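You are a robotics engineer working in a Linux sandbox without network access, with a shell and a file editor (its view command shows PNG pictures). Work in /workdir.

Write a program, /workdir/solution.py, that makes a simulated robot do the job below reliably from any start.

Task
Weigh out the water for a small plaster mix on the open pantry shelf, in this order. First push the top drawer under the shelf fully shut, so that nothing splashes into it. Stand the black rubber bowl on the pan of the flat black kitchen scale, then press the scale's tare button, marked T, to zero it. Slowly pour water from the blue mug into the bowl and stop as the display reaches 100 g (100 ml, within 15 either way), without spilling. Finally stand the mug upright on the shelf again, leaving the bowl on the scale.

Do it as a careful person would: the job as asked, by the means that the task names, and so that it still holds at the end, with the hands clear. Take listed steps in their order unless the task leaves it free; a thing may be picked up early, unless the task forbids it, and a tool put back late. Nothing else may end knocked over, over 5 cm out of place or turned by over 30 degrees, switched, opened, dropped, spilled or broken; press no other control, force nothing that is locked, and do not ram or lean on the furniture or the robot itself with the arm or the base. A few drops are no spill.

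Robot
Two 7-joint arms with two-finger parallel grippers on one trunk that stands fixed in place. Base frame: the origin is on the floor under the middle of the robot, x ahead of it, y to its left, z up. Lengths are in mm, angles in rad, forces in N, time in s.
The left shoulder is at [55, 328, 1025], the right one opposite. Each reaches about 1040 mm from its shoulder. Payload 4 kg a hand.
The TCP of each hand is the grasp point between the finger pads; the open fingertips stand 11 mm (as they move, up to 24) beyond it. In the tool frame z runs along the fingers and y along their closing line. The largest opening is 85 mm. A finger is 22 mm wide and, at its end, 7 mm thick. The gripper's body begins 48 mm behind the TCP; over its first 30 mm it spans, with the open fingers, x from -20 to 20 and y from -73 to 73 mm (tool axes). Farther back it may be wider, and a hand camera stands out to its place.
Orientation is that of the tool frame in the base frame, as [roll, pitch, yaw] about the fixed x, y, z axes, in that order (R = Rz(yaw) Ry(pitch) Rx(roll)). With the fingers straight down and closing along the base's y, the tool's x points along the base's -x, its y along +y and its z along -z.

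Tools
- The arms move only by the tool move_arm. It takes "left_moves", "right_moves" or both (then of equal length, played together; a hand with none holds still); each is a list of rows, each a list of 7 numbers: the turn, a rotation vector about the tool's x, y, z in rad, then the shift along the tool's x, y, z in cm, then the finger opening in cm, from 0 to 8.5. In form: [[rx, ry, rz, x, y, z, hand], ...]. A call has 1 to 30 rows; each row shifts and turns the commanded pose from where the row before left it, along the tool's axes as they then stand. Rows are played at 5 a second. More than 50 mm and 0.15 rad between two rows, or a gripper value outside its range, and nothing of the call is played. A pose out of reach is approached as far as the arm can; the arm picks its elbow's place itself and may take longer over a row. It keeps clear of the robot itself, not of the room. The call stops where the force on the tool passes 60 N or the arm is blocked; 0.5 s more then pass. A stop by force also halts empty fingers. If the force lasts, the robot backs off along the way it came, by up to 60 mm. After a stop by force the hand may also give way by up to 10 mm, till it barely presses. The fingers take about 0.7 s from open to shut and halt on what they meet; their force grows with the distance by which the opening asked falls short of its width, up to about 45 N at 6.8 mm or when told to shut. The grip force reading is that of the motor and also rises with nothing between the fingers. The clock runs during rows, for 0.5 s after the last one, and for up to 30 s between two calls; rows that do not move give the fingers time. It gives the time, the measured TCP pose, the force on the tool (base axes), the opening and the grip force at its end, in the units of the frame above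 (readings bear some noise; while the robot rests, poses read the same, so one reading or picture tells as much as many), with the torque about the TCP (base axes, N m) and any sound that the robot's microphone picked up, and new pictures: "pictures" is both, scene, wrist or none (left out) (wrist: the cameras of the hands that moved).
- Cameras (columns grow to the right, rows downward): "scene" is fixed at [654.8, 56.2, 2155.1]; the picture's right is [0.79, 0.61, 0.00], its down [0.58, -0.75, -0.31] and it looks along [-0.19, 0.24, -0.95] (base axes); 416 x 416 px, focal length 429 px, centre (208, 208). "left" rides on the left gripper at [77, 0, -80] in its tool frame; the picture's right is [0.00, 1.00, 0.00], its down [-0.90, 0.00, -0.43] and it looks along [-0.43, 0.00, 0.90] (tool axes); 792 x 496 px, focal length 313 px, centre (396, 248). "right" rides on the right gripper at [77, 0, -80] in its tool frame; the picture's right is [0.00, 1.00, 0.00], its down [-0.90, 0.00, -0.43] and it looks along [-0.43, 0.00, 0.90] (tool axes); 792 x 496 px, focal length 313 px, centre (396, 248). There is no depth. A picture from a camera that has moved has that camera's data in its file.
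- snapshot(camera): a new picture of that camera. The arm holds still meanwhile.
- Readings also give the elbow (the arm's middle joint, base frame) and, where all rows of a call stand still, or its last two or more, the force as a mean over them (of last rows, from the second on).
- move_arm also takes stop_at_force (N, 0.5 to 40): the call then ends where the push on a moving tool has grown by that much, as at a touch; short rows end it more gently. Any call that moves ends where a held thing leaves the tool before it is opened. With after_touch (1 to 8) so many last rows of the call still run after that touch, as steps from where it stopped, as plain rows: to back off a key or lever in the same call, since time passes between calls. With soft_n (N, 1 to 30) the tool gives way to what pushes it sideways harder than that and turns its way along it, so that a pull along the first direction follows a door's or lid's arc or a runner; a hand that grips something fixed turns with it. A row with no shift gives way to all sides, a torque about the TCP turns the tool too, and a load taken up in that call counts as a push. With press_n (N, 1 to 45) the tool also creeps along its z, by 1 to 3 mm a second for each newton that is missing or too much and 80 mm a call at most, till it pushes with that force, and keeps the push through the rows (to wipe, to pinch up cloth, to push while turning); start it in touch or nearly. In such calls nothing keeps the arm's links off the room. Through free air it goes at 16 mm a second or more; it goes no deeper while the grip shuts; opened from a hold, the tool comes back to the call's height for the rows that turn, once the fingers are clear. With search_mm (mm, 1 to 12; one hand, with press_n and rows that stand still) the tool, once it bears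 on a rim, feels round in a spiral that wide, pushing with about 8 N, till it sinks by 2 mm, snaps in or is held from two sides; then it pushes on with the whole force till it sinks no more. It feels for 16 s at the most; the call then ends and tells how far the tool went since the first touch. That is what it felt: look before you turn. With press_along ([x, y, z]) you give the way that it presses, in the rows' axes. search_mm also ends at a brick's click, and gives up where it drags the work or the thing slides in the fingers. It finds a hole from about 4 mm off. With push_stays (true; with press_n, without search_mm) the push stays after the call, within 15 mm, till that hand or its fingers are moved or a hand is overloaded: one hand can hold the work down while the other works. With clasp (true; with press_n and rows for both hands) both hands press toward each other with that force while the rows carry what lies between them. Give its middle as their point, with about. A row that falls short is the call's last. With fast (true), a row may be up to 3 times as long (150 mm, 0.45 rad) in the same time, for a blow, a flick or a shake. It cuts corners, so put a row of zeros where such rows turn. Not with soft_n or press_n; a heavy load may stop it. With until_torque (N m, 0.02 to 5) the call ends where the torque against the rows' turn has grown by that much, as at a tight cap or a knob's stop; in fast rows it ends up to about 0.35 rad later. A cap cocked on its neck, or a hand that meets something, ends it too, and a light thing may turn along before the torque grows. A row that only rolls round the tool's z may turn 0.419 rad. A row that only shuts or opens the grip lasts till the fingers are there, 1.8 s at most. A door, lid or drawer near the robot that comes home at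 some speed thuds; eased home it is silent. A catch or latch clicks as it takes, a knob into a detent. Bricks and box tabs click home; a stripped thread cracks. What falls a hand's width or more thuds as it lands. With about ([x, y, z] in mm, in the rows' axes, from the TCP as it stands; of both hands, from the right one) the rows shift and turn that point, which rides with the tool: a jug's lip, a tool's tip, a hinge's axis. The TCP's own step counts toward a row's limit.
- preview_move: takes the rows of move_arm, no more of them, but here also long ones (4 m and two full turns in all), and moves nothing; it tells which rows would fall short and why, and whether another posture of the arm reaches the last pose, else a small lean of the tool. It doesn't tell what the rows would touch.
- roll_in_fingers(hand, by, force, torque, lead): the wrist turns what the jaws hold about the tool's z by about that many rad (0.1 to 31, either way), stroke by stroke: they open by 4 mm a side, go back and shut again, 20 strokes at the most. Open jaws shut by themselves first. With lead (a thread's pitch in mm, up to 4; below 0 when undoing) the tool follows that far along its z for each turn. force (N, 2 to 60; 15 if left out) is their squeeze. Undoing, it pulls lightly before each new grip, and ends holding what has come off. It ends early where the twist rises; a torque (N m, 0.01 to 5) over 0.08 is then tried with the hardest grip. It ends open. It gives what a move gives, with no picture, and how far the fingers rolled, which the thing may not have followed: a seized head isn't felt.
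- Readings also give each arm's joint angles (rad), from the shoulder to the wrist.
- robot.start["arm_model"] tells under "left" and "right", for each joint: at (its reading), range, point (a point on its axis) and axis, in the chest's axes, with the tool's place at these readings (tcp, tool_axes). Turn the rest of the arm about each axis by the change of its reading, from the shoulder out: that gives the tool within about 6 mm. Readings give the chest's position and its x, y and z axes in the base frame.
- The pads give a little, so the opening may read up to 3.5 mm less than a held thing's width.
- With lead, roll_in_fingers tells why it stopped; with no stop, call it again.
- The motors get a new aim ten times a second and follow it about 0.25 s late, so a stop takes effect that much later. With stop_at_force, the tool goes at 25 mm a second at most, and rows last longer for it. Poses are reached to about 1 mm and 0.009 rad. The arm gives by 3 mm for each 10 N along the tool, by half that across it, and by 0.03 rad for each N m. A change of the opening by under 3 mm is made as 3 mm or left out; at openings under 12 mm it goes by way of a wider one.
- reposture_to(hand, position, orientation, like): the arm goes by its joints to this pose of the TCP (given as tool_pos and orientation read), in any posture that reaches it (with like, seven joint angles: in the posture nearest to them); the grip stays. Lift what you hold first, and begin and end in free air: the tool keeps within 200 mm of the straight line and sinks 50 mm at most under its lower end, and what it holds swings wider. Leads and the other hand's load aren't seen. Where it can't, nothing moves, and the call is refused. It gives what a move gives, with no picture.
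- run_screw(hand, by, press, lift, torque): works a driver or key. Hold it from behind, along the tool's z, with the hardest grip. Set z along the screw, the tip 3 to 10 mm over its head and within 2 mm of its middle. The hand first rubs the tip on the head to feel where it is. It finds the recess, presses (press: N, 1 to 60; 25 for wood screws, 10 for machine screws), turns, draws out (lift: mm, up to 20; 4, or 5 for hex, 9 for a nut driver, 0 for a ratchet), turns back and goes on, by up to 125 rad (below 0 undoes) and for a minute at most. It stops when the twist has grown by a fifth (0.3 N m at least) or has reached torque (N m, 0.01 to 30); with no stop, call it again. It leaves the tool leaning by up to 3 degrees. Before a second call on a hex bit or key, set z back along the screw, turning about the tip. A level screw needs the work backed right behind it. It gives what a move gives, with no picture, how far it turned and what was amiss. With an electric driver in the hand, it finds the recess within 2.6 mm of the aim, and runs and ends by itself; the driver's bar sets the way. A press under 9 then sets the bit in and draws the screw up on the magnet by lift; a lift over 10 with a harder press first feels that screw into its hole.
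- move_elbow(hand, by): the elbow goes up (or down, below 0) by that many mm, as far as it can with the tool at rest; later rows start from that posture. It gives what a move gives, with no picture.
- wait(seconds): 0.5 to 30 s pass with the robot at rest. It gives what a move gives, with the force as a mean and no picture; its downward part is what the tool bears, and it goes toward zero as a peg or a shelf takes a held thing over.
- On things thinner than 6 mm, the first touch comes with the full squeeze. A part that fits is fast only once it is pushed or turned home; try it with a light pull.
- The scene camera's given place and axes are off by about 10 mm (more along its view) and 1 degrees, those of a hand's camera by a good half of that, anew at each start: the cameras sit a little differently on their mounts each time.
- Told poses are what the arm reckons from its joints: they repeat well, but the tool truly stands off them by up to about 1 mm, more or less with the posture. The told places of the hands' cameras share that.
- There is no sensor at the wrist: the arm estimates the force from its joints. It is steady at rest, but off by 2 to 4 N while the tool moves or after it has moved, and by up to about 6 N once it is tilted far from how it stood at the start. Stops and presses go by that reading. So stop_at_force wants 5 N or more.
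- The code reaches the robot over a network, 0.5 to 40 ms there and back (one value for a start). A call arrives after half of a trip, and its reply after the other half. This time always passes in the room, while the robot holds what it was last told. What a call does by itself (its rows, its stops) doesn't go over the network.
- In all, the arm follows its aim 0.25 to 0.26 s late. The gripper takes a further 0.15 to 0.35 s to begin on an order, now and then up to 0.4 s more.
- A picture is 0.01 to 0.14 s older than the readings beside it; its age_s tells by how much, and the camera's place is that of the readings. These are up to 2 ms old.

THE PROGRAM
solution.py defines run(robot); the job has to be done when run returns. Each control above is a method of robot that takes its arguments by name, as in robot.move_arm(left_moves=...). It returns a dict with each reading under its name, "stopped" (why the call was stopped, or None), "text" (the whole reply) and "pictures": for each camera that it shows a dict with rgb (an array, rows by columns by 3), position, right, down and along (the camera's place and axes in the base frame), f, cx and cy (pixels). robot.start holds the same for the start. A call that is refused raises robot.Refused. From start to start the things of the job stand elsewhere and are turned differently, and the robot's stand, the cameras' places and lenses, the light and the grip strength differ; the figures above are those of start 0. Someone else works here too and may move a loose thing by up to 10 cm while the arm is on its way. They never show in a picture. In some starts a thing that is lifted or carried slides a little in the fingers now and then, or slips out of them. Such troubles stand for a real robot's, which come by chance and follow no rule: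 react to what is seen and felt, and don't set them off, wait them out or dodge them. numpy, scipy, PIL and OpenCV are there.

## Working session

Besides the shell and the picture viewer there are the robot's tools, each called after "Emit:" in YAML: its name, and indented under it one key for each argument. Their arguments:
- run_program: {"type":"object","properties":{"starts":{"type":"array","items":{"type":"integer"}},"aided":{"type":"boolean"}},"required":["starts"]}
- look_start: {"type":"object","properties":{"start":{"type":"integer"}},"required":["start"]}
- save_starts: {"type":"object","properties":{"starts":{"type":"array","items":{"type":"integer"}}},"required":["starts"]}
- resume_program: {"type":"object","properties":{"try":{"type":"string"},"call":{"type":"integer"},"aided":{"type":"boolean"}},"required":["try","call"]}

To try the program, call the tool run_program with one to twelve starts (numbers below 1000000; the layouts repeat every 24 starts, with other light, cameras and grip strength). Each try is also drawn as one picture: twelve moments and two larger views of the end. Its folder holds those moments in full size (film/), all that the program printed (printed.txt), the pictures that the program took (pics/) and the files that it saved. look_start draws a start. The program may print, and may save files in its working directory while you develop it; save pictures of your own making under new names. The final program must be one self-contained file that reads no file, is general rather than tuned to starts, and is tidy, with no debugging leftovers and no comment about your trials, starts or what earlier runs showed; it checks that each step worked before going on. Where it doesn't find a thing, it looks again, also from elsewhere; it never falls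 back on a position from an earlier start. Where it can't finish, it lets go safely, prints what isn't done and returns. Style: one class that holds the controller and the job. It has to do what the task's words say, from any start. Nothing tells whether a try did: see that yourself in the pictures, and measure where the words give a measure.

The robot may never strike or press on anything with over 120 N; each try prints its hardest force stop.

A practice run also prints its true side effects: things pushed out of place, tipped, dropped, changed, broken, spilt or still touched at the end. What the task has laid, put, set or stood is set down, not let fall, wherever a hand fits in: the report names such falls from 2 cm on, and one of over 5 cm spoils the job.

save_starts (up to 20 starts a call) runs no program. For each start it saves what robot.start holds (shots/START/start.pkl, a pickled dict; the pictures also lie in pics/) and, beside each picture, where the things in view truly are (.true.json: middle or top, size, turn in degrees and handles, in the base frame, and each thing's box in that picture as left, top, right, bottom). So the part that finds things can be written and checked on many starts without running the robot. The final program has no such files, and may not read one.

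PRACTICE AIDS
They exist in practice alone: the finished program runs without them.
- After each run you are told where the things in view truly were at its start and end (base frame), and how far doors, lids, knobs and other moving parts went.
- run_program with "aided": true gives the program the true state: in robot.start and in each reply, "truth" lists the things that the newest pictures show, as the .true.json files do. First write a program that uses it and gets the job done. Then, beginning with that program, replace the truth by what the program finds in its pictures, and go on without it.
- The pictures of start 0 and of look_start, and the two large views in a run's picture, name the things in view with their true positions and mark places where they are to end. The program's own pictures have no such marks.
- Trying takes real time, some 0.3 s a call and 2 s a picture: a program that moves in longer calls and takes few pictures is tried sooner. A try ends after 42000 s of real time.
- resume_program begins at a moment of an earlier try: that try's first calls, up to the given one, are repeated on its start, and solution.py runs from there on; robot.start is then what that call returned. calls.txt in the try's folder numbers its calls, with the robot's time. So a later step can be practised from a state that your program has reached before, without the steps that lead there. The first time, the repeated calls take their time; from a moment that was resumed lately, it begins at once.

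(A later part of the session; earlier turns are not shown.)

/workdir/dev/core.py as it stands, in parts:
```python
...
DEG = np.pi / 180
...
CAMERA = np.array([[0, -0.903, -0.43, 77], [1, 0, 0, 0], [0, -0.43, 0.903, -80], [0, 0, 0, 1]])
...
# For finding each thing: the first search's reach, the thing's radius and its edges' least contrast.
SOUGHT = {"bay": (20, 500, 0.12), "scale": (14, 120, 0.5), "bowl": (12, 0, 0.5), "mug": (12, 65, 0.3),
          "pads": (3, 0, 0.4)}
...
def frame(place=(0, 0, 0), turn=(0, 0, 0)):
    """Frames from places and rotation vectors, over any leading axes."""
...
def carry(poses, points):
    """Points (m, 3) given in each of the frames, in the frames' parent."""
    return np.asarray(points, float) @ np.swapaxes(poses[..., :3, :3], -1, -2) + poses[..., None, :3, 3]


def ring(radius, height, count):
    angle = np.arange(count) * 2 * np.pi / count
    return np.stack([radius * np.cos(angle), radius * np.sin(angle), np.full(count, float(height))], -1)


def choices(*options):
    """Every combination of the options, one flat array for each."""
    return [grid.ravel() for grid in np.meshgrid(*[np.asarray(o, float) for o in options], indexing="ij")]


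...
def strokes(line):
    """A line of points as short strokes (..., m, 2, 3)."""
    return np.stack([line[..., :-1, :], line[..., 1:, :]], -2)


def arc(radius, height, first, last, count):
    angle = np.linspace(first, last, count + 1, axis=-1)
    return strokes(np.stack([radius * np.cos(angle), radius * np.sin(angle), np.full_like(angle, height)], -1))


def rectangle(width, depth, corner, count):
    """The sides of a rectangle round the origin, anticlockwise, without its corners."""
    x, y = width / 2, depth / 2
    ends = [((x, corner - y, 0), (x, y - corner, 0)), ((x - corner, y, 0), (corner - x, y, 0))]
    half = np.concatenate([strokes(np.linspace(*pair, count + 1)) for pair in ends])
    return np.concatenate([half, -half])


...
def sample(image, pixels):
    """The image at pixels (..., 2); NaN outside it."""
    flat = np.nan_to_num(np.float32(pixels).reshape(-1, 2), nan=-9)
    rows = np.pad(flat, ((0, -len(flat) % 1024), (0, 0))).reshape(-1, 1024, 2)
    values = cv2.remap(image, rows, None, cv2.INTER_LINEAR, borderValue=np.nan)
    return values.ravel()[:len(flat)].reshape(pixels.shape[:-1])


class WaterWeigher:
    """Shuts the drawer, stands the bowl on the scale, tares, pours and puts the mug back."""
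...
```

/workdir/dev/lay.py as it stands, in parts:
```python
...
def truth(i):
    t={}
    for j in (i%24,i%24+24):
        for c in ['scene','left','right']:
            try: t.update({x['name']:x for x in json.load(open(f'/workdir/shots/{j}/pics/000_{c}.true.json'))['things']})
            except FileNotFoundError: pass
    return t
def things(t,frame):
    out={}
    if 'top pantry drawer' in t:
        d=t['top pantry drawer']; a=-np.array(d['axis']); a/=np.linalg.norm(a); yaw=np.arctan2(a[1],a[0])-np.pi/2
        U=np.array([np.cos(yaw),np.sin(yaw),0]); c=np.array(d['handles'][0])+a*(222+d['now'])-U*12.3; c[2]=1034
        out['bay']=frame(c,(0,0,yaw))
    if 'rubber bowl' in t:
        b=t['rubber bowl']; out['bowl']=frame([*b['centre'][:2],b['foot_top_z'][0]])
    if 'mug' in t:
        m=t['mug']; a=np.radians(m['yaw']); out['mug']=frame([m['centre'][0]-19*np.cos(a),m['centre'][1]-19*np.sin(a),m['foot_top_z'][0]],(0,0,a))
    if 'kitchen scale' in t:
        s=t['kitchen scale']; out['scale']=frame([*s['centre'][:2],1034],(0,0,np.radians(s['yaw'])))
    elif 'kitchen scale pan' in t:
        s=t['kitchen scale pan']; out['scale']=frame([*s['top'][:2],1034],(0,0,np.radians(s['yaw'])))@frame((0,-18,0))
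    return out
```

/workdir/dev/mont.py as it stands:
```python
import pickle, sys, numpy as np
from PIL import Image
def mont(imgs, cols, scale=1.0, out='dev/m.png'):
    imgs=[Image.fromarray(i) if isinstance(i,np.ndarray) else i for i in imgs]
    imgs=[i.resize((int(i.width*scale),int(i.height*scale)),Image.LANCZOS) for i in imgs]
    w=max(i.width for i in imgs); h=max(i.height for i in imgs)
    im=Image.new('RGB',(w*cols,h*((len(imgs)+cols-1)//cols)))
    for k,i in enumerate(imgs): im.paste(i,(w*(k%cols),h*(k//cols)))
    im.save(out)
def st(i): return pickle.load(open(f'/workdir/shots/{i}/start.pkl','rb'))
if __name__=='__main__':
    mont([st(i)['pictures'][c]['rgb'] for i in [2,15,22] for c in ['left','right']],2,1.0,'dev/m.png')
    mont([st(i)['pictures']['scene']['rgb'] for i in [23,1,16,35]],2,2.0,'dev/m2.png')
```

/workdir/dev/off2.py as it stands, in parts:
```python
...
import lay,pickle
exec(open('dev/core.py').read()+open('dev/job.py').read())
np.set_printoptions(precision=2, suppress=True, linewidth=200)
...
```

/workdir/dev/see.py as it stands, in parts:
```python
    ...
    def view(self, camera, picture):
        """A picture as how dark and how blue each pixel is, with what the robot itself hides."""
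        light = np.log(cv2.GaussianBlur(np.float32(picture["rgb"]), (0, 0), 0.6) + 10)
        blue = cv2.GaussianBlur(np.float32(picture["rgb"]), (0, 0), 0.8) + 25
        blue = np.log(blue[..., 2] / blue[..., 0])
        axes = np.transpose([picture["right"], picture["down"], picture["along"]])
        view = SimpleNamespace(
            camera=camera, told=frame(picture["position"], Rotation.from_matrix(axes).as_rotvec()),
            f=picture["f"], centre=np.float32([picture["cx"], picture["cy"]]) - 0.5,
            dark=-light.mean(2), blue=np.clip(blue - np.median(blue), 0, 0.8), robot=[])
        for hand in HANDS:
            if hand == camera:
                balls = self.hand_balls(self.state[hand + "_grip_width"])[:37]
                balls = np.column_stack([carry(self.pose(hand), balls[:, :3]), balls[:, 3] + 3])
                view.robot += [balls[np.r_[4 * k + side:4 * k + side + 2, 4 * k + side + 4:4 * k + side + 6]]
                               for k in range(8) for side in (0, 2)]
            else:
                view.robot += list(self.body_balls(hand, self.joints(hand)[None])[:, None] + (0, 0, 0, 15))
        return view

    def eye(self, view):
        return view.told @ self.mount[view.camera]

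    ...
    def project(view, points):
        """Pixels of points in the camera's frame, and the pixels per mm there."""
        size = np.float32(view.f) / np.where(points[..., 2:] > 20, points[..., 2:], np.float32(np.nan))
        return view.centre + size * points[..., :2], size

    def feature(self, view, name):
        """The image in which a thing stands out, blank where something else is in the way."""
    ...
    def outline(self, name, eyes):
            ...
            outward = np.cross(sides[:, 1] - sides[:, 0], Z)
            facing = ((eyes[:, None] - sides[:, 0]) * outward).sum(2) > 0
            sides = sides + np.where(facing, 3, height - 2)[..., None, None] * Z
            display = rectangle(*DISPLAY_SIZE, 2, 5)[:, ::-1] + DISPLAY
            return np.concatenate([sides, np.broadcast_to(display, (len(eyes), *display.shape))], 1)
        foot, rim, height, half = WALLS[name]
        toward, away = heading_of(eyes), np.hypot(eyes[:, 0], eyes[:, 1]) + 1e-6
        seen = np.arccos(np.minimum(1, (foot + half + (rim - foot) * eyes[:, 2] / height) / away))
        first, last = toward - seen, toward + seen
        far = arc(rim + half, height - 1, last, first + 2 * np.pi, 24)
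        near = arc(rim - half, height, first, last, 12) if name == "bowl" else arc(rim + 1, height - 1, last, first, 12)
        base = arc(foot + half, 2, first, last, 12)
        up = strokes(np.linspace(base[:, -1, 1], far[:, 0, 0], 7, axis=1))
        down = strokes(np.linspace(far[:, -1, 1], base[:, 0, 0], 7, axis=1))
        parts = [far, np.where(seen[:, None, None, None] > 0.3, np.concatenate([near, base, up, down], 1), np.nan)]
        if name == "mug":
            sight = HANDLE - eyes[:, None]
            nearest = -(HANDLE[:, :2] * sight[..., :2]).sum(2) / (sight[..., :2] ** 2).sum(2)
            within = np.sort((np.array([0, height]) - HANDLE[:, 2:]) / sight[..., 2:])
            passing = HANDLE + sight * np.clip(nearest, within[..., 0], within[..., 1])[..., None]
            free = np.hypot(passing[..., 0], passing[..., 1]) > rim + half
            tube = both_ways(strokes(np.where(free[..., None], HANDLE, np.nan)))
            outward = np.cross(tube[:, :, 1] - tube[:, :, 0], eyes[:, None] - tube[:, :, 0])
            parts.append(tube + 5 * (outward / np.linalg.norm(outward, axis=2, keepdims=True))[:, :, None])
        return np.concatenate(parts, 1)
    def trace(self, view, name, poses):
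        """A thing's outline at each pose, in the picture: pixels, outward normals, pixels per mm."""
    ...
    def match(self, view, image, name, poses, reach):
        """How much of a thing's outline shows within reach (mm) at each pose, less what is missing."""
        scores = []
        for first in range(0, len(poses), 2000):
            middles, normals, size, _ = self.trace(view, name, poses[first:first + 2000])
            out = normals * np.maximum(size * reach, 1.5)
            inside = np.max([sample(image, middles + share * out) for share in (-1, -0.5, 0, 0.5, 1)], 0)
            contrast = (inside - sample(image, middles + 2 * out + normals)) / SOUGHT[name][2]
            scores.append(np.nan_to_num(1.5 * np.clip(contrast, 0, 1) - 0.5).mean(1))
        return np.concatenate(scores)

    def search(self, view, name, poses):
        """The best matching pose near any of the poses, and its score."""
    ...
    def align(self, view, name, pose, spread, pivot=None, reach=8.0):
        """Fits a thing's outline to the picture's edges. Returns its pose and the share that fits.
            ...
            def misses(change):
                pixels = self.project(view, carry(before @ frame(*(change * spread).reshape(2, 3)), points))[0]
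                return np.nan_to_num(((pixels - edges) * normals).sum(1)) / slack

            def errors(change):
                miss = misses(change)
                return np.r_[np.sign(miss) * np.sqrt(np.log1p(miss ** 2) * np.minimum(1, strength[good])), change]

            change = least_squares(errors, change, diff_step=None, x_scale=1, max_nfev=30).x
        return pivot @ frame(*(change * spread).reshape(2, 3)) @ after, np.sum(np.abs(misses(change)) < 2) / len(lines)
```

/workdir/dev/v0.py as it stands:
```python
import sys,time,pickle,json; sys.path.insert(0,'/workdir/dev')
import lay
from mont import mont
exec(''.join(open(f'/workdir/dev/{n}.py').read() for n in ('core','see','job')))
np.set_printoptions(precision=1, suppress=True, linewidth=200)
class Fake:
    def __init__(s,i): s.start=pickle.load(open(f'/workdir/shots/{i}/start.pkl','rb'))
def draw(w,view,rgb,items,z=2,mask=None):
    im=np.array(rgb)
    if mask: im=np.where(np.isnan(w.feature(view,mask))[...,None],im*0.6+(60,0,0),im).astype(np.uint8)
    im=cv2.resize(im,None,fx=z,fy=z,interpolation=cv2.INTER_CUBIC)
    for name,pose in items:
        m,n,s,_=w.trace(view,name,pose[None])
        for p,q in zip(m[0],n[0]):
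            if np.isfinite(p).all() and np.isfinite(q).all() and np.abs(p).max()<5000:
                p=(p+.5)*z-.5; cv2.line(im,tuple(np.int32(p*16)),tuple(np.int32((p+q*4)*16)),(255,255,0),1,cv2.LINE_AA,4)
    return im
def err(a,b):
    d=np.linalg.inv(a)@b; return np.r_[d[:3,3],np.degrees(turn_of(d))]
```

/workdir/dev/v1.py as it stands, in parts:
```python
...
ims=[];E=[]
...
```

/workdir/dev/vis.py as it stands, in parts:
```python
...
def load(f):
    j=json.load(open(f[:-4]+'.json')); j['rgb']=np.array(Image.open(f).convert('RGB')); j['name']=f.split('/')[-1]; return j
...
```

View /workdir/dev/m.png

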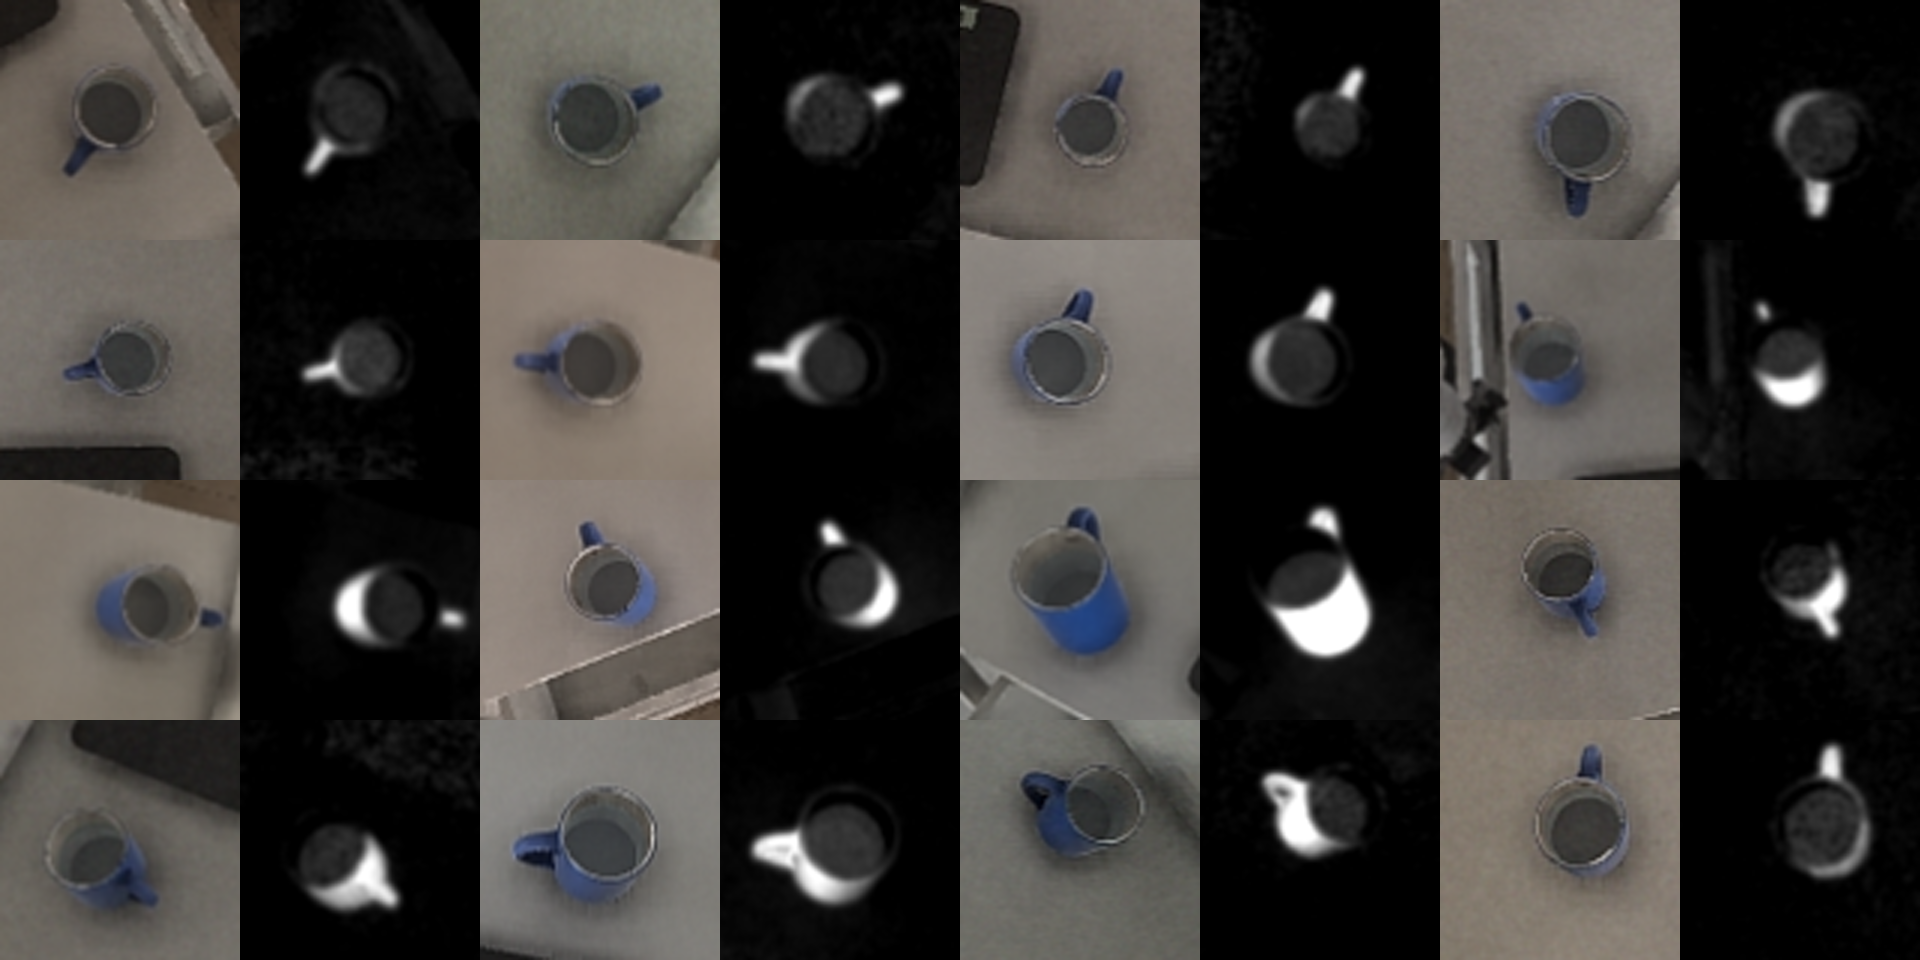

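```bash
cd /workdir && python3 - <<'E'
s=open('dev/see.py').read()
a=s.index("        light = np.log(cv2"); b=s.index("        axes = np.transpose")
s=s[:a]+'''        rgb = cv2.GaussianBlur(np.float32(picture["rgb"]), (0, 0), 0.7)
        rgb /= np.float32(np.median(rgb[rgb.sum(2) >= np.median(rgb.sum(2))] + 1, axis=0))
'''+s[b:]
s=s.replace("dark=-light.mean(2), blue=np.clip(blue - np.median(blue), 0, 0.8), robot=[])","dark=-np.log(rgb.mean(2) + 0.07), blue=np.log((rgb[..., 2] + 0.2) / (rgb[..., 0] + 0.2)).clip(0, 0.8), robot=[])")
a=s.index("        first, last = toward - seen"); b=s.index('''        if name == "mug":
            sight''')
s=s[:a]+'''        angle = np.radians(np.arange(-175, 180, 10))
        facing = (np.abs(angle) < seen[:, None])[..., None, None]
        lip = arc(rim - half, height, toward) if name == "bowl" else arc(rim + 1, height - 1, toward)[:, :, ::-1]
        sides = [strokes(np.linspace(spoke(foot + half, 2, turn), spoke(rim + half, height - 1, turn), 7, axis=1))
                 for turn in (toward + seen, toward - seen)]
        sides = np.concatenate([sides[0], sides[1][:, :, ::-1]], 1)
        parts = [np.where(facing, arc(foot + half, 2, toward), arc(rim + half, height - 1, toward)),
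                 np.where(facing, lip, np.nan)[:, 9:-9], np.where(seen[:, None, None, None] > 0.9, sides, np.nan)]
'''+s[b:]
s=s.replace("middles, normals, size, _ = self.trace(view, name, poses[first:first + 2000])","middles, normals, size, lines = self.trace(view, name, poses[first:first + 2000])")
s=s.replace("scores.append(np.nan_to_num(1.5 * np.clip(contrast, 0, 1) - 0.5).mean(1))","scores.append(np.nansum(1.5 * np.clip(contrast, 0, 1) - 0.5, 1) / np.isfinite(lines.sum((2, 3))).sum(1))")
s=s.replace("np.sum(np.abs(misses(change)) < 2) / len(lines)","np.sum(np.abs(misses(change)) < 2) / np.isfinite(lines.sum((1, 2))).sum()")
open('dev/see.py','w').write(s)
s=open('dev/core.py').read()
a=s.index("def arc("); b=s.index("def rectangle")
s=s[:a]+'''def arc(radius, height, middle):
    """Circles as 36 strokes each, anticlockwise, with their middle strokes at these angles."""
    return strokes(spoke(radius, height, middle[:, None] + np.linspace(-np.pi, np.pi, 37)))


'''+s[b:]
a=s.index("def ring("); b=s.index("def choices")
s=s[:a]+'''def spoke(radius, height, angle):
    return np.stack([radius * np.cos(angle), radius * np.sin(angle), np.full_like(angle, height)], -1)


def ring(radius, height, count):
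    return spoke(radius, height, np.arange(count) * 2 * np.pi / count)


'''+s[b:]
s=s.replace('"mug": (12, 65, 0.3)','"mug": (12, 65, 0.15)')
open('dev/core.py','w').write(s)
E
cat > dev/v3.py <<'E'
exec(open('/workdir/dev/v0.py').read())
# calibrate the bay's grooves against true things, through each start's own fitted scene camera
rows=[]
for i in range(40):
    w=WaterWeigher(Fake(i)); T=lay.things(lay.truth(i),frame); pic=w.state['pictures']['scene']; v=w.view('scene',pic)
    yaw,u,d=choices(np.arange(-72,73,3)*DEG,np.arange(-250,251,25),np.arange(650,1151,25))
    bay,s=w.search(v,'bay',T['bay']@frame(np.column_stack(choices(np.arange(-40,41,20),np.arange(-40,41,20),(0,)))))
    bay,q=w.align(v,'bay',bay,(12,12,15,DEG*.7,DEG*.7,DEG*.7),pivot=w.eye(v),reach=20)
    w.mount['scene']=np.linalg.inv(v.told)@T['bay']@np.linalg.inv(bay)@v.told
    P={}
    for name in ('mug','bowl','scale'):
        P[name]=w.align(v,name,T[name],(10,10,.1,.002,.002,.2),reach=16)[0]; w.things[name]=P[name]
    obs=[]
    for name in ('bowl','scale','mug'):
        pts=[(0,0,50)] if name!='scale' else [(x,y,10) for x in (-80,80) for y in (-100,100)]
        obs.append((carry(T[name],pts),w.project(v,carry(np.linalg.inv(w.eye(v))@P[name],pts))[0]))
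    m,n,sz,L=(p[0] for p in w.trace(v,'bay',T['bay'][None])); k=len(m)//2; m,n,L=m[:k],n[:k],L[:k].mean(1)
    off=np.linspace(-7,7,57); im=cv2.GaussianBlur(v.dark,(0,0),1.0)+0*w.feature(v,'bay'); pr=sample(im,m[:,None]+off[:,None]*n[:,None])
    ok=np.isfinite(pr).all(1); e=m+off[np.nan_to_num(pr).argmax(1)][:,None]*n
    rows.append((v,T['bay'],np.vstack([o[0] for o in obs]),np.vstack([o[1] for o in obs]),L[ok],e[ok],n[ok]))
def f(x):
    r=[]
    for k,(v,B,P,uv,L,e,n) in enumerate(rows):
        mm=x[4+6*k:10+6*k]; inv=np.linalg.inv(v.told@frame(mm[:3]*10,mm[3:]*.01))
        L=L.copy(); L[:,0]+=np.where(L[:,0]<-500,x[0],0)+np.where(L[:,0]>500,x[1],0); L[:,1]+=np.where(L[:,1]>250,x[2],0); L[:,2]+=x[3]*0
        r+=[((w.project(v,carry(inv,P))[0]-uv)/.4).ravel(),np.nan_to_num(((w.project(v,carry(inv@B,L))[0]-e)*n).sum(1)),mm]
    return np.concatenate(r)
r=least_squares(f,np.zeros(4+6*len(rows)),loss='soft_l1',max_nfev=12)
print(r.x[:4],np.median(np.abs(r.fun))); M=r.x[4:].reshape(-1,6); print(M.mean(0)*[10,10,10,.573,.573,.573]*10,M.std(0)*[10,10,10,.573,.573,.573]*10)
E
python3 dev/v3.py
```

```text
[ 0.5 -2.1 -6.1  0. ] 0.3883294443812696
[  2.4   1.5 -40.7  -0.4   0.5   1.1] [55.9 61.2 70.1  4.5  4.2  3.6]
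```

```bash
cd /workdir && sed -i 's/^SHELF_HALF = .*/SHELF_HALF = (508.0, 256.0)/; s/^RAIL_TOP, RAIL_MIDDLE, RAIL_SHUT = .*/RAIL_TOP, RAIL_MIDDLE, RAIL_SHUT = -70.0, -80.0, -225.0/' dev/core.py && sed -i "s/(222+d\['now'\])-U\*12.3/(219+d['now'])-U*13.1/" dev/lay.py && python3 dev/v1.py $(seq 0 39) | awk '{print}' | cut -c1-190
cat >> dev/v0.py <<'E'
def oldpic(f):
    j=json.load(open(f[:-4]+'.json')); j['rgb']=cv2.imread(f)[...,::-1].copy(); return j
def oldview(w,f,width=85.2):
    p=oldpic(f); cam=f.split('_')[-1][:-4]; w.state=dict(w.state)
    if cam!='scene':
        axes=np.transpose([p['right'],p['down'],p['along']]); T=frame(p['position'],Rotation.from_matrix(axes).as_rotvec())@np.linalg.inv(CAMERA)
        w.state[cam+'_tool_pos']=T[:3,3]; w.state[cam+'_orientation']=Rotation.from_matrix(T[:3,:3]).as_euler('xyz'); w.state[cam+'_grip_width']=width
    v=w.view(cam,p)
    if cam!='scene': v.robot=[b for b in v.robot if len(b)>1]
    return v,p['rgb']
def pads(w,v):
    hand=v.camera; tool=v.told@np.linalg.inv(CAMERA); w.mount[hand]=np.eye(4)
    P=v.told@frame(np.column_stack(choices(*[np.arange(-12,13,3)]*3)))@np.linalg.inv(CAMERA)
    p,s=w.search(v,'pads',P)
    p,q=w.align(v,'pads',p,(6,6,6,.005,.005,.005),pivot=p@CAMERA,reach=3)
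    w.mount[hand]=np.linalg.inv(v.told)@tool@np.linalg.inv(p)@v.told
    return s,q,tool
E
cat > dev/v4.py <<'E'
exec(open('/workdir/dev/v0.py').read())
np.set_printoptions(precision=2)
M=pickle.load(open('dev/m5.pkl','rb')); print({k:np.r_[m[:3],np.degrees(m[3:])] for k,m in M.items()})
w=WaterWeigher(Fake(2)); ims=[]
for f in ['005_start2/pics/004_left','005_start2/pics/006_left','005_start2/pics/007_left','005_start2/pics/008_left','007_start2/pics/102_left','007_start2/pics/104_left','007_start2/pics/017_left','007_start2/pics/018_right','005_start2/pics/023_right','005_start2/pics/024_right','005_start2/pics/015_right','005_start2/pics/019_right']:
    v,rgb=oldview(w,f'runs/{f}.png'); s,q,tool=pads(w,v); print(f,round(s,2),round(q,2),err(np.eye(4),w.mount[v.camera]))
    ims.append(draw(w,v,rgb,[('pads',tool)],2,'mug')[500:,300:1300])
mont([ims[k] for k in (0,4,5,7,8,10)],2,1,'dev/m.png')
E
python3 dev/v4.py
```

```text
0 bay 0.75 0.73 [-10.8 -11.1  -0.5   0.2  -0.1  -0.5] 0.4s | mug 0.21 0.20 [ -1.2   4.4 123.9] 0.7s | bowl 1.00 0.40 [ 3.1 -0.7] 0.1s | scale 1.00 0.97 [2.6 1.9 0.2] 0.5s
1 bay 0.89 0.79 [28.9 -1.1 17.2  0.1 -0.1 -0.4] 0.5s | mug 0.61 0.55 [ 6.1  7.2 -0.4] 0.7s | bowl 1.00 0.84 [-1.2  7.5] 0.1s | scale 1.00 0.83 [-6.2  2.  -0.6] 0.5s
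2 bay 0.71 0.70 [-9.6  1.7  0.1  0.3 -0.1  0. ] 0.4s | mug 0.61 0.54 [ 3.2 -0.  -0.2] 0.7s | bowl 1.00 0.50 [ 0.5 -0.8] 0.1s | scale 0.98 0.83 [1.2 1.3 0.2] 0.4s
3 bay 0.71 0.79 [-26.3  -4.1 -18.2   0.2   0.2  -0.3] 0.4s | mug 0.46 0.47 [-0.3  1.6 -1.2] 0.7s | bowl 1.00 0.82 [ 1.6 -3.5] 0.1s | scale 0.99 1.00 [ 5.2 -1.7  0.1] 0.5s
4 bay 0.94 0.90 [14.8 24.7  5.7  0.8  0.2  0.3] 0.4s | mug 0.59 0.64 [-2.7 -2.8  1.3] 0.7s | bowl 1.00 0.61 [0.  0.1] 0.1s | scale 1.00 0.95 [-0.2  1.4 -0.4] 0.5s
5 bay 0.68 0.65 [-21.5 -21.9   8.5  -0.1   0.    0. ] 0.4s | mug 0.54 0.54 [-0.1  4.2 -2.6] 0.7s | bowl 1.00 0.67 [ 4.1 -4.3] 0.1s | scale 1.00 1.00 [0.9 0.1 0.3] 0.5s
6 bay 0.72 0.83 [ -8.3  12.1 -28.8   0.6   0.5   0.5] 0.4s | mug 0.57 0.54 [ 1.   4.4 -1. ] 0.7s | bowl 1.00 0.85 [ 1.3 -4. ] 0.1s | scale 1.00 1.00 [2.2 1.9 0.3] 0.5s
7 bay 0.75 0.73 [-12.8 -13.4 -10.2   0.3   0.   -0.2] 0.4s | mug 0.65 0.65 [ 4.5  1.2 -1.4] 0.7s | bowl 1.00 0.62 [ 1.3 -3.7] 0.1s | scale 1.00 1.00 [3.3 0.5 0.1] 0.5s
8 bay 0.87 0.85 [ 22.8  -2.2 -14.8   0.1  -0.    0.2] 0.4s | mug 0.56 0.51 [ 4.9 -3.7  0.3] 0.7s | bowl 1.00 0.53 [-0.3  1.6] 0.1s | scale 1.00 1.00 [-1.1 -2.2 -0.1] 0.5s
9 bay 0.91 0.90 [ -2.1  13.  -15.4   0.5  -0.1  -0.4] 0.4s | mug 0.46 0.65 [1.9 0.4 0.8] 0.7s | bowl 1.00 0.69 [ 0.7 -2.7] 0.1s | scale 1.00 0.93 [ 2.   0.3 -0.3] 0.4s
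10 bay 0.58 0.55 [36.4  3.1 -8.3  0.4 -0.   0.1] 0.4s | mug 0.60 0.63 [-2.6 -7.   3.8] 0.7s | bowl 1.00 0.46 [-8.2  6.4] 0.1s | scale 1.00 0.98 [-6.4 -1.1 -0.3] 0.4s
11 bay 0.85 0.81 [  2.6 -23.1  -3.9   0.1   0.1   0.3] 0.4s | mug 0.59 0.51 [ 3.2 -2.4 -0.5] 0.7s | bowl 1.00 0.65 [ 0.6 -2.7] 0.1s | scale 1.00 0.98 [ 2.5 -0.2  0.1] 0.4s
12 bay 0.77 0.69 [-27.8  -1.1   3.7   0.1   0.    1.4] 0.4s | mug 0.59 0.53 [ 2.5 -3.6  1.5] 0.7s | bowl 1.00 0.80 [ 0.8 -6.6] 0.1s | scale 1.00 0.95 [ 2.5 -0.7  0.1] 0.5s
13 bay 0.88 0.83 [ 7.5 10.8 -1.8  0.5  0.1  0.9] 0.4s | mug 0.47 0.51 [-2.2  1.4 -0.5] 0.7s | bowl 1.00 0.85 [-0.7 -0.3] 0.1s | scale 1.00 1.00 [-1.8 -1.1 -0.2] 0.5s
14 bay 0.66 0.72 [  4.1  -0.6 -22.    0.4   0.1   0.3] 0.4s | mug 0.52 0.57 [ 3.3  4.1 -1.6] 0.7s | bowl 1.00 0.72 [ 1.2 -0.3] 0.1s | scale 1.00 0.97 [-2.9 -0.4 -0.3] 0.4s
15 bay 0.81 0.70 [-26.6  15.1 -16.4   0.4   0.3  -0.2] 0.4s | mug 0.54 0.60 [-1.9  0.6  0.3] 0.7s | bowl 1.00 0.95 [-0.7 -1.8] 0.1s | scale 1.00 0.97 [2.  2.1 0.2] 0.5s
16 bay 0.70 0.68 [ 7.2 -6.3 -7.7  0.5 -0.3  0.1] 0.4s | mug 0.61 0.60 [ 0.  -4.   4.7] 0.7s | bowl 1.00 0.52 [ 3.1 -1.2] 0.1s | scale 1.00 0.93 [ 1.4  1.2 -0.2] 0.5s
17 bay 0.83 0.85 [-33.8   3.6 -17.1  -0.    0.2   0.1] 0.4s | mug 0.51 0.46 [ 1.9  5.6 -0.2] 0.7s | bowl 1.00 0.89 [ 3.3 -9.3] 0.1s | scale 1.00 1.00 [ 7.7 -1.2  0.4] 0.4s
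18 bay 0.65 0.60 [-26.1 -11.2  -1.1   0.4   0.   -0.1] 0.4s | mug 0.59 0.46 [-0.8 -2.6  0.6] 0.7s | bowl 1.00 0.61 [ 0.4 -7.5] 0.1s | scale 1.00 1.00 [3.5 0.1 0.2] 0.4s
19 bay 0.79 0.75 [-3.   7.3 -5.1  0.4 -0.1  0.5] 0.4s | mug 0.60 0.61 [-1.5 -1.2  0.9] 0.7s | bowl 1.00 0.53 [-4.  -3.5] 0.1s | scale 1.00 1.00 [ 0.2 -1.2 -0.1] 0.4s
20 bay 0.83 0.81 [10.9  8.5 -2.8  0.5 -0.   0.5] 0.4s | mug 0.31 0.51 [ 3.1 -2.  -0. ] 0.7s | bowl 1.00 0.95 [ 1.3 -0.5] 0.1s | scale 1.00 1.00 [-0.8  0.3 -0.1] 0.4s
21 bay 0.92 0.83 [ -3.1 -13.3   0.4   0.2  -0.   -1.4] 0.4s | mug 0.60 0.66 [-1.4 -4.5  2.7] 0.7s | bowl 1.00 0.78 [ 3.3 -2.9] 0.1s | scale 1.00 1.00 [0.5 3.1 0.2] 0.4s
22 bay 0.58 0.58 [  8.1 -16.6 -16.2   0.2  -0.1   0.6] 0.4s | mug 0.57 0.56 [ 5.9  7.5 -3.7] 0.7s | bowl 1.00 0.43 [-0.3 -1.2] 0.1s | scale 0.96 1.00 [-3.6 -3.7 -0.1] 0.5s
23 bay 0.42 0.42 [-12.2  21.7  -5.2   0.3  -0.3  -0.3] 0.4s | mug 0.67 0.55 [ 9.2 -1.1 -1.5] 0.7s | bowl 1.00 0.62 [ 12.2 -20.8] 0.1s | scale 0.99 0.58 [17.  -3.4  0.4] 0.4s
24 bay 0.97 0.95 [ 2.2 -8.8  4.5 -0.  -0.   0.7] 0.4s | mug 0.38 0.43 [ 4.3  2.4 -1. ] 0.7s | bowl 1.00 0.67 [ 2.9 -5.7] 0.1s | scale 1.00 0.93 [ 2.  -0.5 -0.2] 0.5s
25 bay 0.83 0.84 [  6.5 -20.4 -15.2  -0.1   0.1   0.4] 0.4s | mug 0.61 0.50 [ 1.7  3.5 -1.6] 0.7s | bowl 1.00 0.55 [-1.3 -2.3] 0.1s | scale 1.00 1.00 [ 0.2  0.8 -0.1] 0.4s
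26 bay 0.84 0.80 [15.2  0.8  7.2  0.2  0.1  0.3] 0.4s | mug 0.22 0.59 [5.7 0.8 2.4] 0.7s | bowl 1.00 0.89 [2.  4.6] 0.1s | scale 1.00 0.92 [-4.9  2.1 -0. ] 0.5s
27 bay 0.86 0.81 [11.1 -0.9  1.   0.5 -0.1 -0. ] 0.4s | mug 0.53 0.47 [ 2.7  3.6 -1.8] 0.7s | bowl 0.98 0.77 [ 1.2 -2.2] 0.1s | scale 0.98 1.00 [ 0.7 -1.7 -0.1] 0.4s
28 bay 0.76 0.74 [ 4.1 21.1 -0.3  0.5 -0.  -0.3] 0.4s | mug 0.51 0.59 [ 3.3 -1.1  1.8] 0.7s | bowl 1.00 0.61 [ 0.3 -3.7] 0.1s | scale 1.00 0.97 [ 3.  -1.2 -0.1] 0.5s
29 bay 0.87 0.84 [ 31.  -13.6   5.7  -0.1   0.    0.7] 0.4s | mug 0.58 0.47 [ 0.4 10.6 -1.7] 0.7s | bowl 1.00 0.82 [4.3 6.1] 0.1s | scale 1.00 1.00 [-7.7  3.7 -0.5] 0.5s
30 bay 0.73 0.70 [ 5.7 -0.   3.   0.1 -0.2  0.9] 0.4s | mug 0.49 0.58 [ 0.2  3.4 -1.8] 0.7s | bowl 1.00 0.56 [-2.  -3.6] 0.1s | scale 1.00 1.00 [ 0.5  0.1 -0. ] 0.4s
31 bay 0.74 0.78 [ -2.3 -20.2 -15.    0.2  -0.1  -0.1] 0.4s | mug 0.55 0.50 [7.5 1.7 3.5] 0.7s | bowl 1.00 0.78 [ 2.  -0.7] 0.1s | scale 1.00 1.00 [-0.6  2.3  0.2] 0.4s
32 bay 0.90 0.84 [-20.8  12.4   1.7   0.3   0.2  -0.3] 0.4s | mug 0.56 0.59 [-0.1 -1.4  1.6] 0.7s | bowl 1.00 0.90 [ 1.  -2.5] 0.1s | scale 1.00 1.00 [4.7 1.3 0.1] 0.4s
33 bay 0.80 0.78 [ 4.3  6.7 -7.6  0.3  0.1  0.2] 0.4s | mug 0.51 0.54 [ 4.  -2.   0.7] 0.7s | bowl 1.00 0.44 [-4.5 -4.8] 0.1s | scale 1.00 1.00 [ 1.1 -2.4 -0.1] 0.4s
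34 bay 0.73 0.69 [-20.5 -14.9   9.4   0.1   0.    0.3] 0.4s | mug 0.52 0.51 [ 1.3 -2.5  2.7] 0.7s | bowl 1.00 0.55 [ 1.1 -4.8] 0.1s | scale 1.00 1.00 [3.8 0.2 0.2] 0.4s
35 bay 0.63 0.68 [ 18.5 -12.8 -16.3  -0.   -0.3   0.4] 0.4s | mug 0.64 0.61 [ 1.7 -6.3  3. ] 0.7s | bowl 1.00 0.57 [-2.6 -2.4] 0.1s | scale 1.00 0.92 [-1.1  0.2 -0.6] 0.4s
36 bay 0.68 0.62 [-2.3  7.6 -2.7  0.7 -0.  -0. ] 0.4s | mug 0.68 0.44 [ 5.9 -4.2 -1.9] 0.7s | bowl 1.00 0.61 [-0.4 -3.7] 0.1s | scale 1.00 0.83 [ 0.1 -1.   0.1] 0.4s
37 bay 0.90 0.80 [ 17.2 -29.1  13.6  -0.1  -0.1  -0.6] 0.4s | mug 0.55 0.63 [ 1.4  6.6 -0. ] 0.6s | bowl 1.00 0.91 [4.4 5.3] 0.1s | scale 1.00 0.68 [-4.1  4.2 -0. ] 0.4s
38 bay 0.94 0.91 [ 4.3 -1.   0.6  0.4  0.2 -0.1] 0.4s | mug 0.60 0.66 [3.3 0.5 0.5] 0.7s | bowl 1.00 0.78 [ 1.3 -3.2] 0.1s | scale 1.00 0.97 [1.5 0.1 0.1] 0.4s
39 bay 0.95 0.95 [-14.6   5.7   6.5  -0.   -0.1  -0. ] 0.4s | mug 0.27 0.40 [-0.1  1.7  0.8] 0.6s | bowl 1.00 0.70 [-2.7 -3.5] 0.1s | scale 1.00 1.00 [3.2 0.6 0.1] 0.4s
[ 2.4 -1.  -2.3  0.3 -0.   0.1 -2.6  1.3  2.7  0.7  1.   0.2]
[18.3 15.3 11.   0.2  0.1  0.5  2.5  3.2  2.5  1.6  2.6  1.9]
{'left': array([-5.6 , -1.59, -2.19,  0.35, -0.49,  0.1 ]), 'right': array([-1.23,  2.19, -6.14,  0.31, -0.09,  0.21])}
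005_start2/pics/004_left 0.97 0.7 [-7.25 -1.42  1.39  0.06  0.21 -0.19]
005_start2/pics/006_left 0.8 0.57 [-6.41 -1.39  1.32  0.06 -0.3  -0.33]
005_start2/pics/007_left 0.94 0.66 [-7.1  -1.41  1.31  0.07  0.16 -0.14]
005_start2/pics/008_left 0.95 0.64 [-7.04 -1.44  1.35  0.06  0.09 -0.21]
007_start2/pics/102_left 0.98 0.65 [-7.   -1.36  1.37  0.08  0.12 -0.14]
007_start2/pics/104_left 0.99 0.7 [-7.03 -1.37  1.32  0.07  0.11 -0.17]
007_start2/pics/017_left 0.94 0.69 [-7.69 -2.85  0.21 -0.04  0.14 -0.34]
007_start2/pics/018_right 0.83 0.68 [ 0.06  2.12 -2.33  0.04 -0.16  0.29]
005_start2/pics/023_right 0.93 0.51 [-0.63  4.2  -1.41  0.1   0.15  0.03]
005_start2/pics/024_right 0.59 0.6 [ 0.63  4.24 -1.39  0.1  -0.52  0.11]
005_start2/pics/015_right 0.75 0.62 [-1.38  4.16 -1.53  0.06  0.61  0.06]
005_start2/pics/019_right 0.61 0.51 [-0.61  3.76 -1.84 -0.04  0.25 -0.09]
```

View /workdir/dev/m.png

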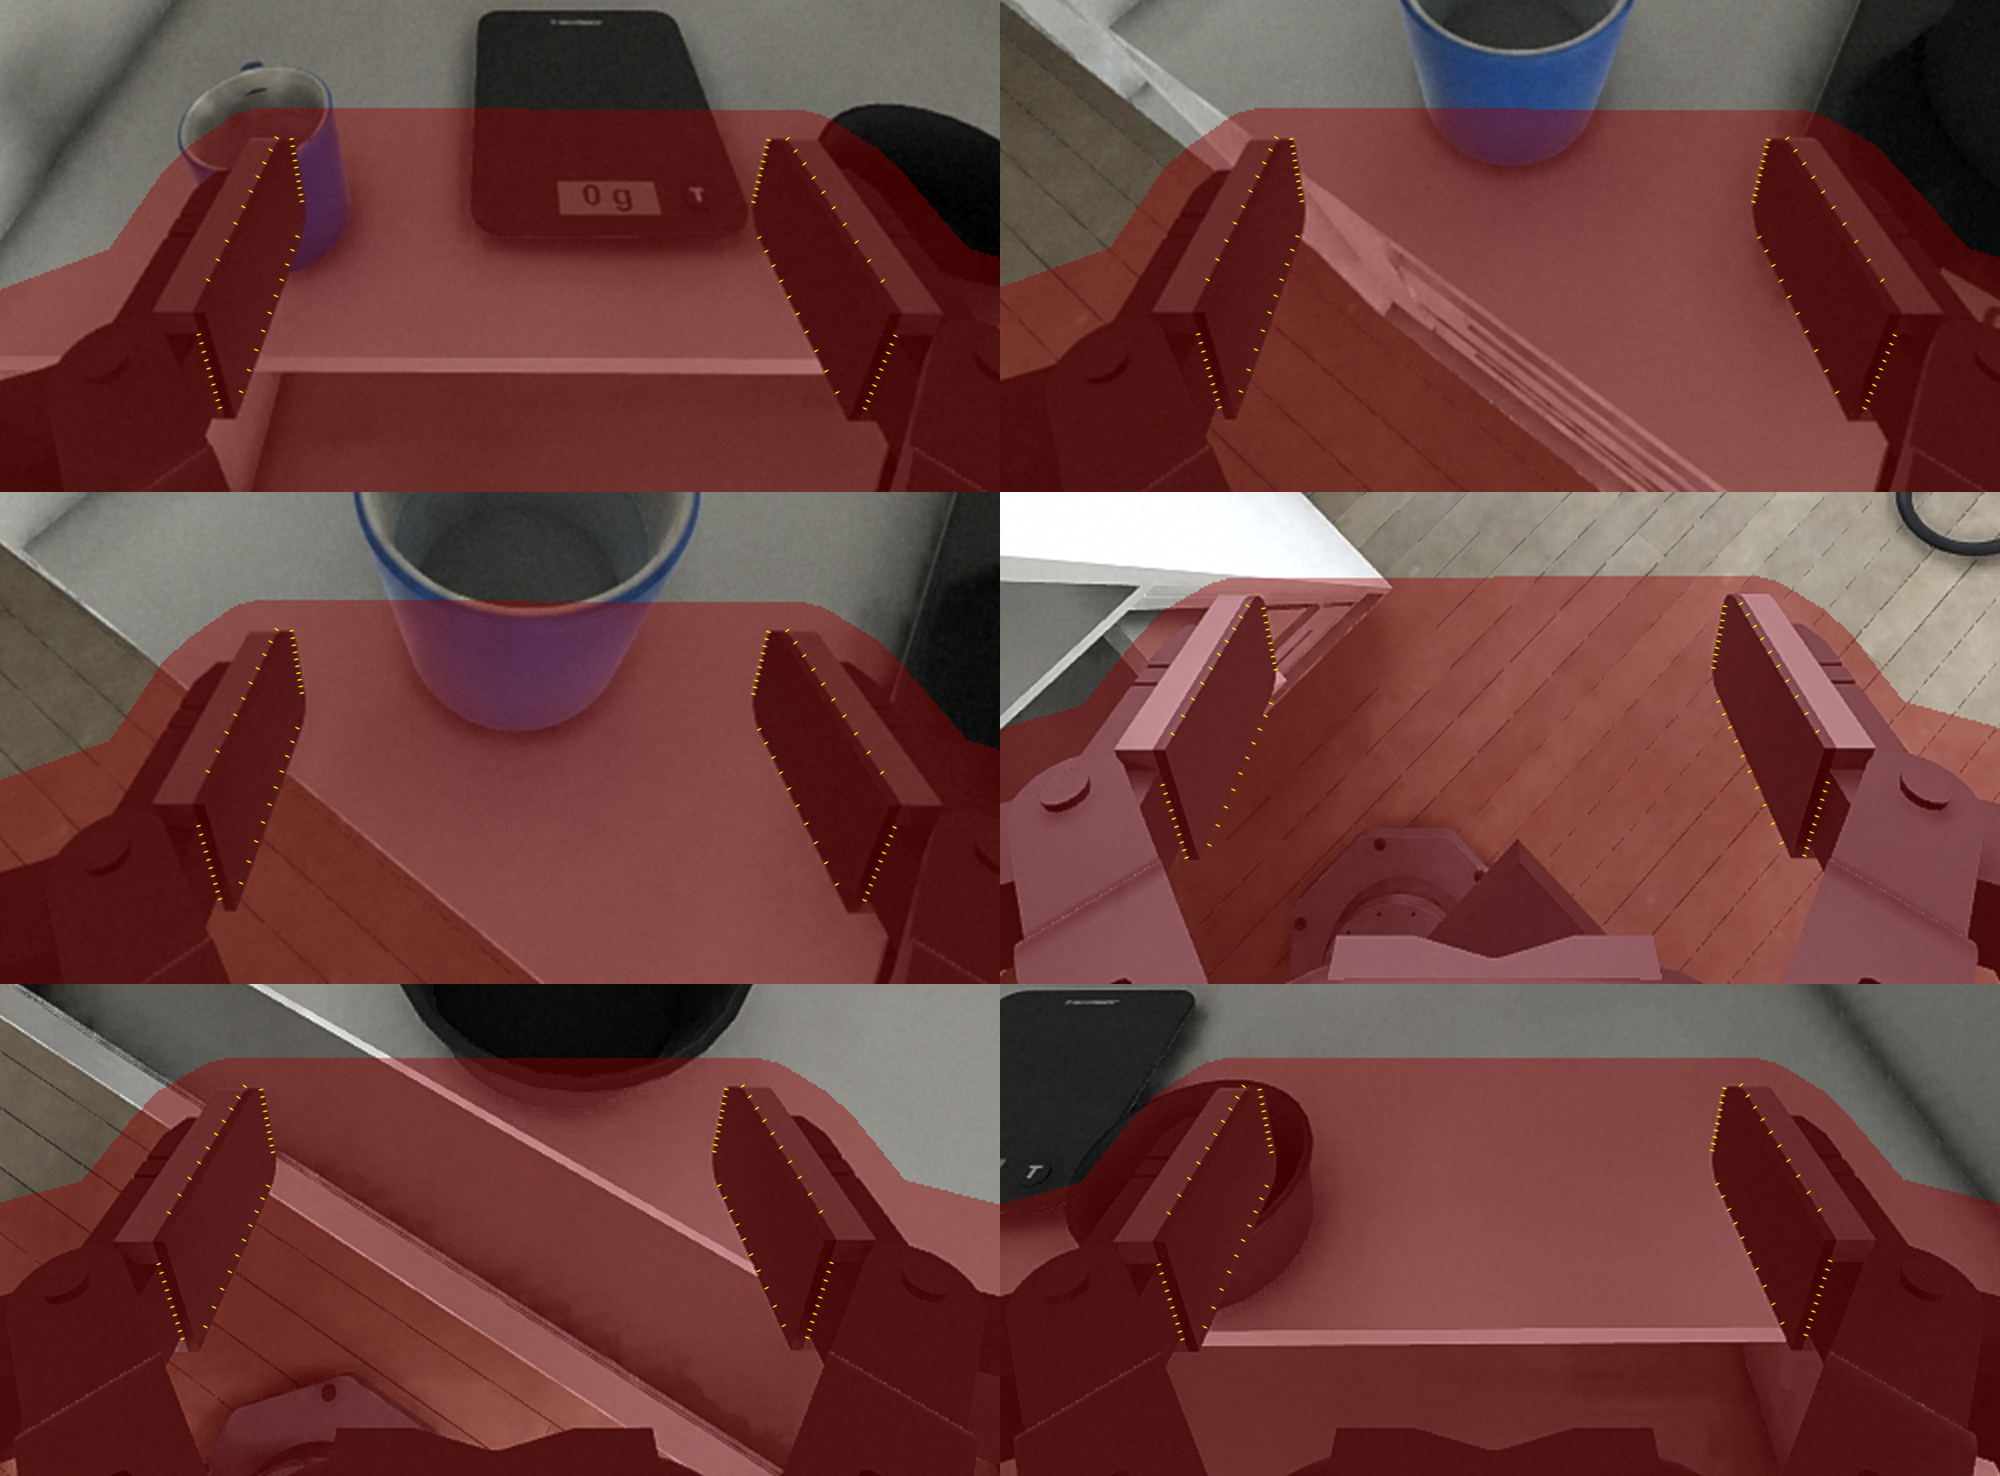

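```bash
cd /workdir && cat > dev/v5.py <<'E'
exec(open('/workdir/dev/v0.py').read())
ims=[]
for f in ['runs/007_start2/pics/018_right','runs/007_start2/pics/102_left','shots/5/pics/000_right','shots/16/pics/000_right']:
    im=oldpic(f+'.png')['rgb'][290:480,490:660]; im=np.uint8(255*(im/255.)**0.55)
    ims.append(cv2.resize(im,None,fx=5,fy=5,interpolation=cv2.INTER_CUBIC))
mont(ims,2,1,'dev/m.png')
E
python3 dev/v5.py
```

```text
(no output)
```

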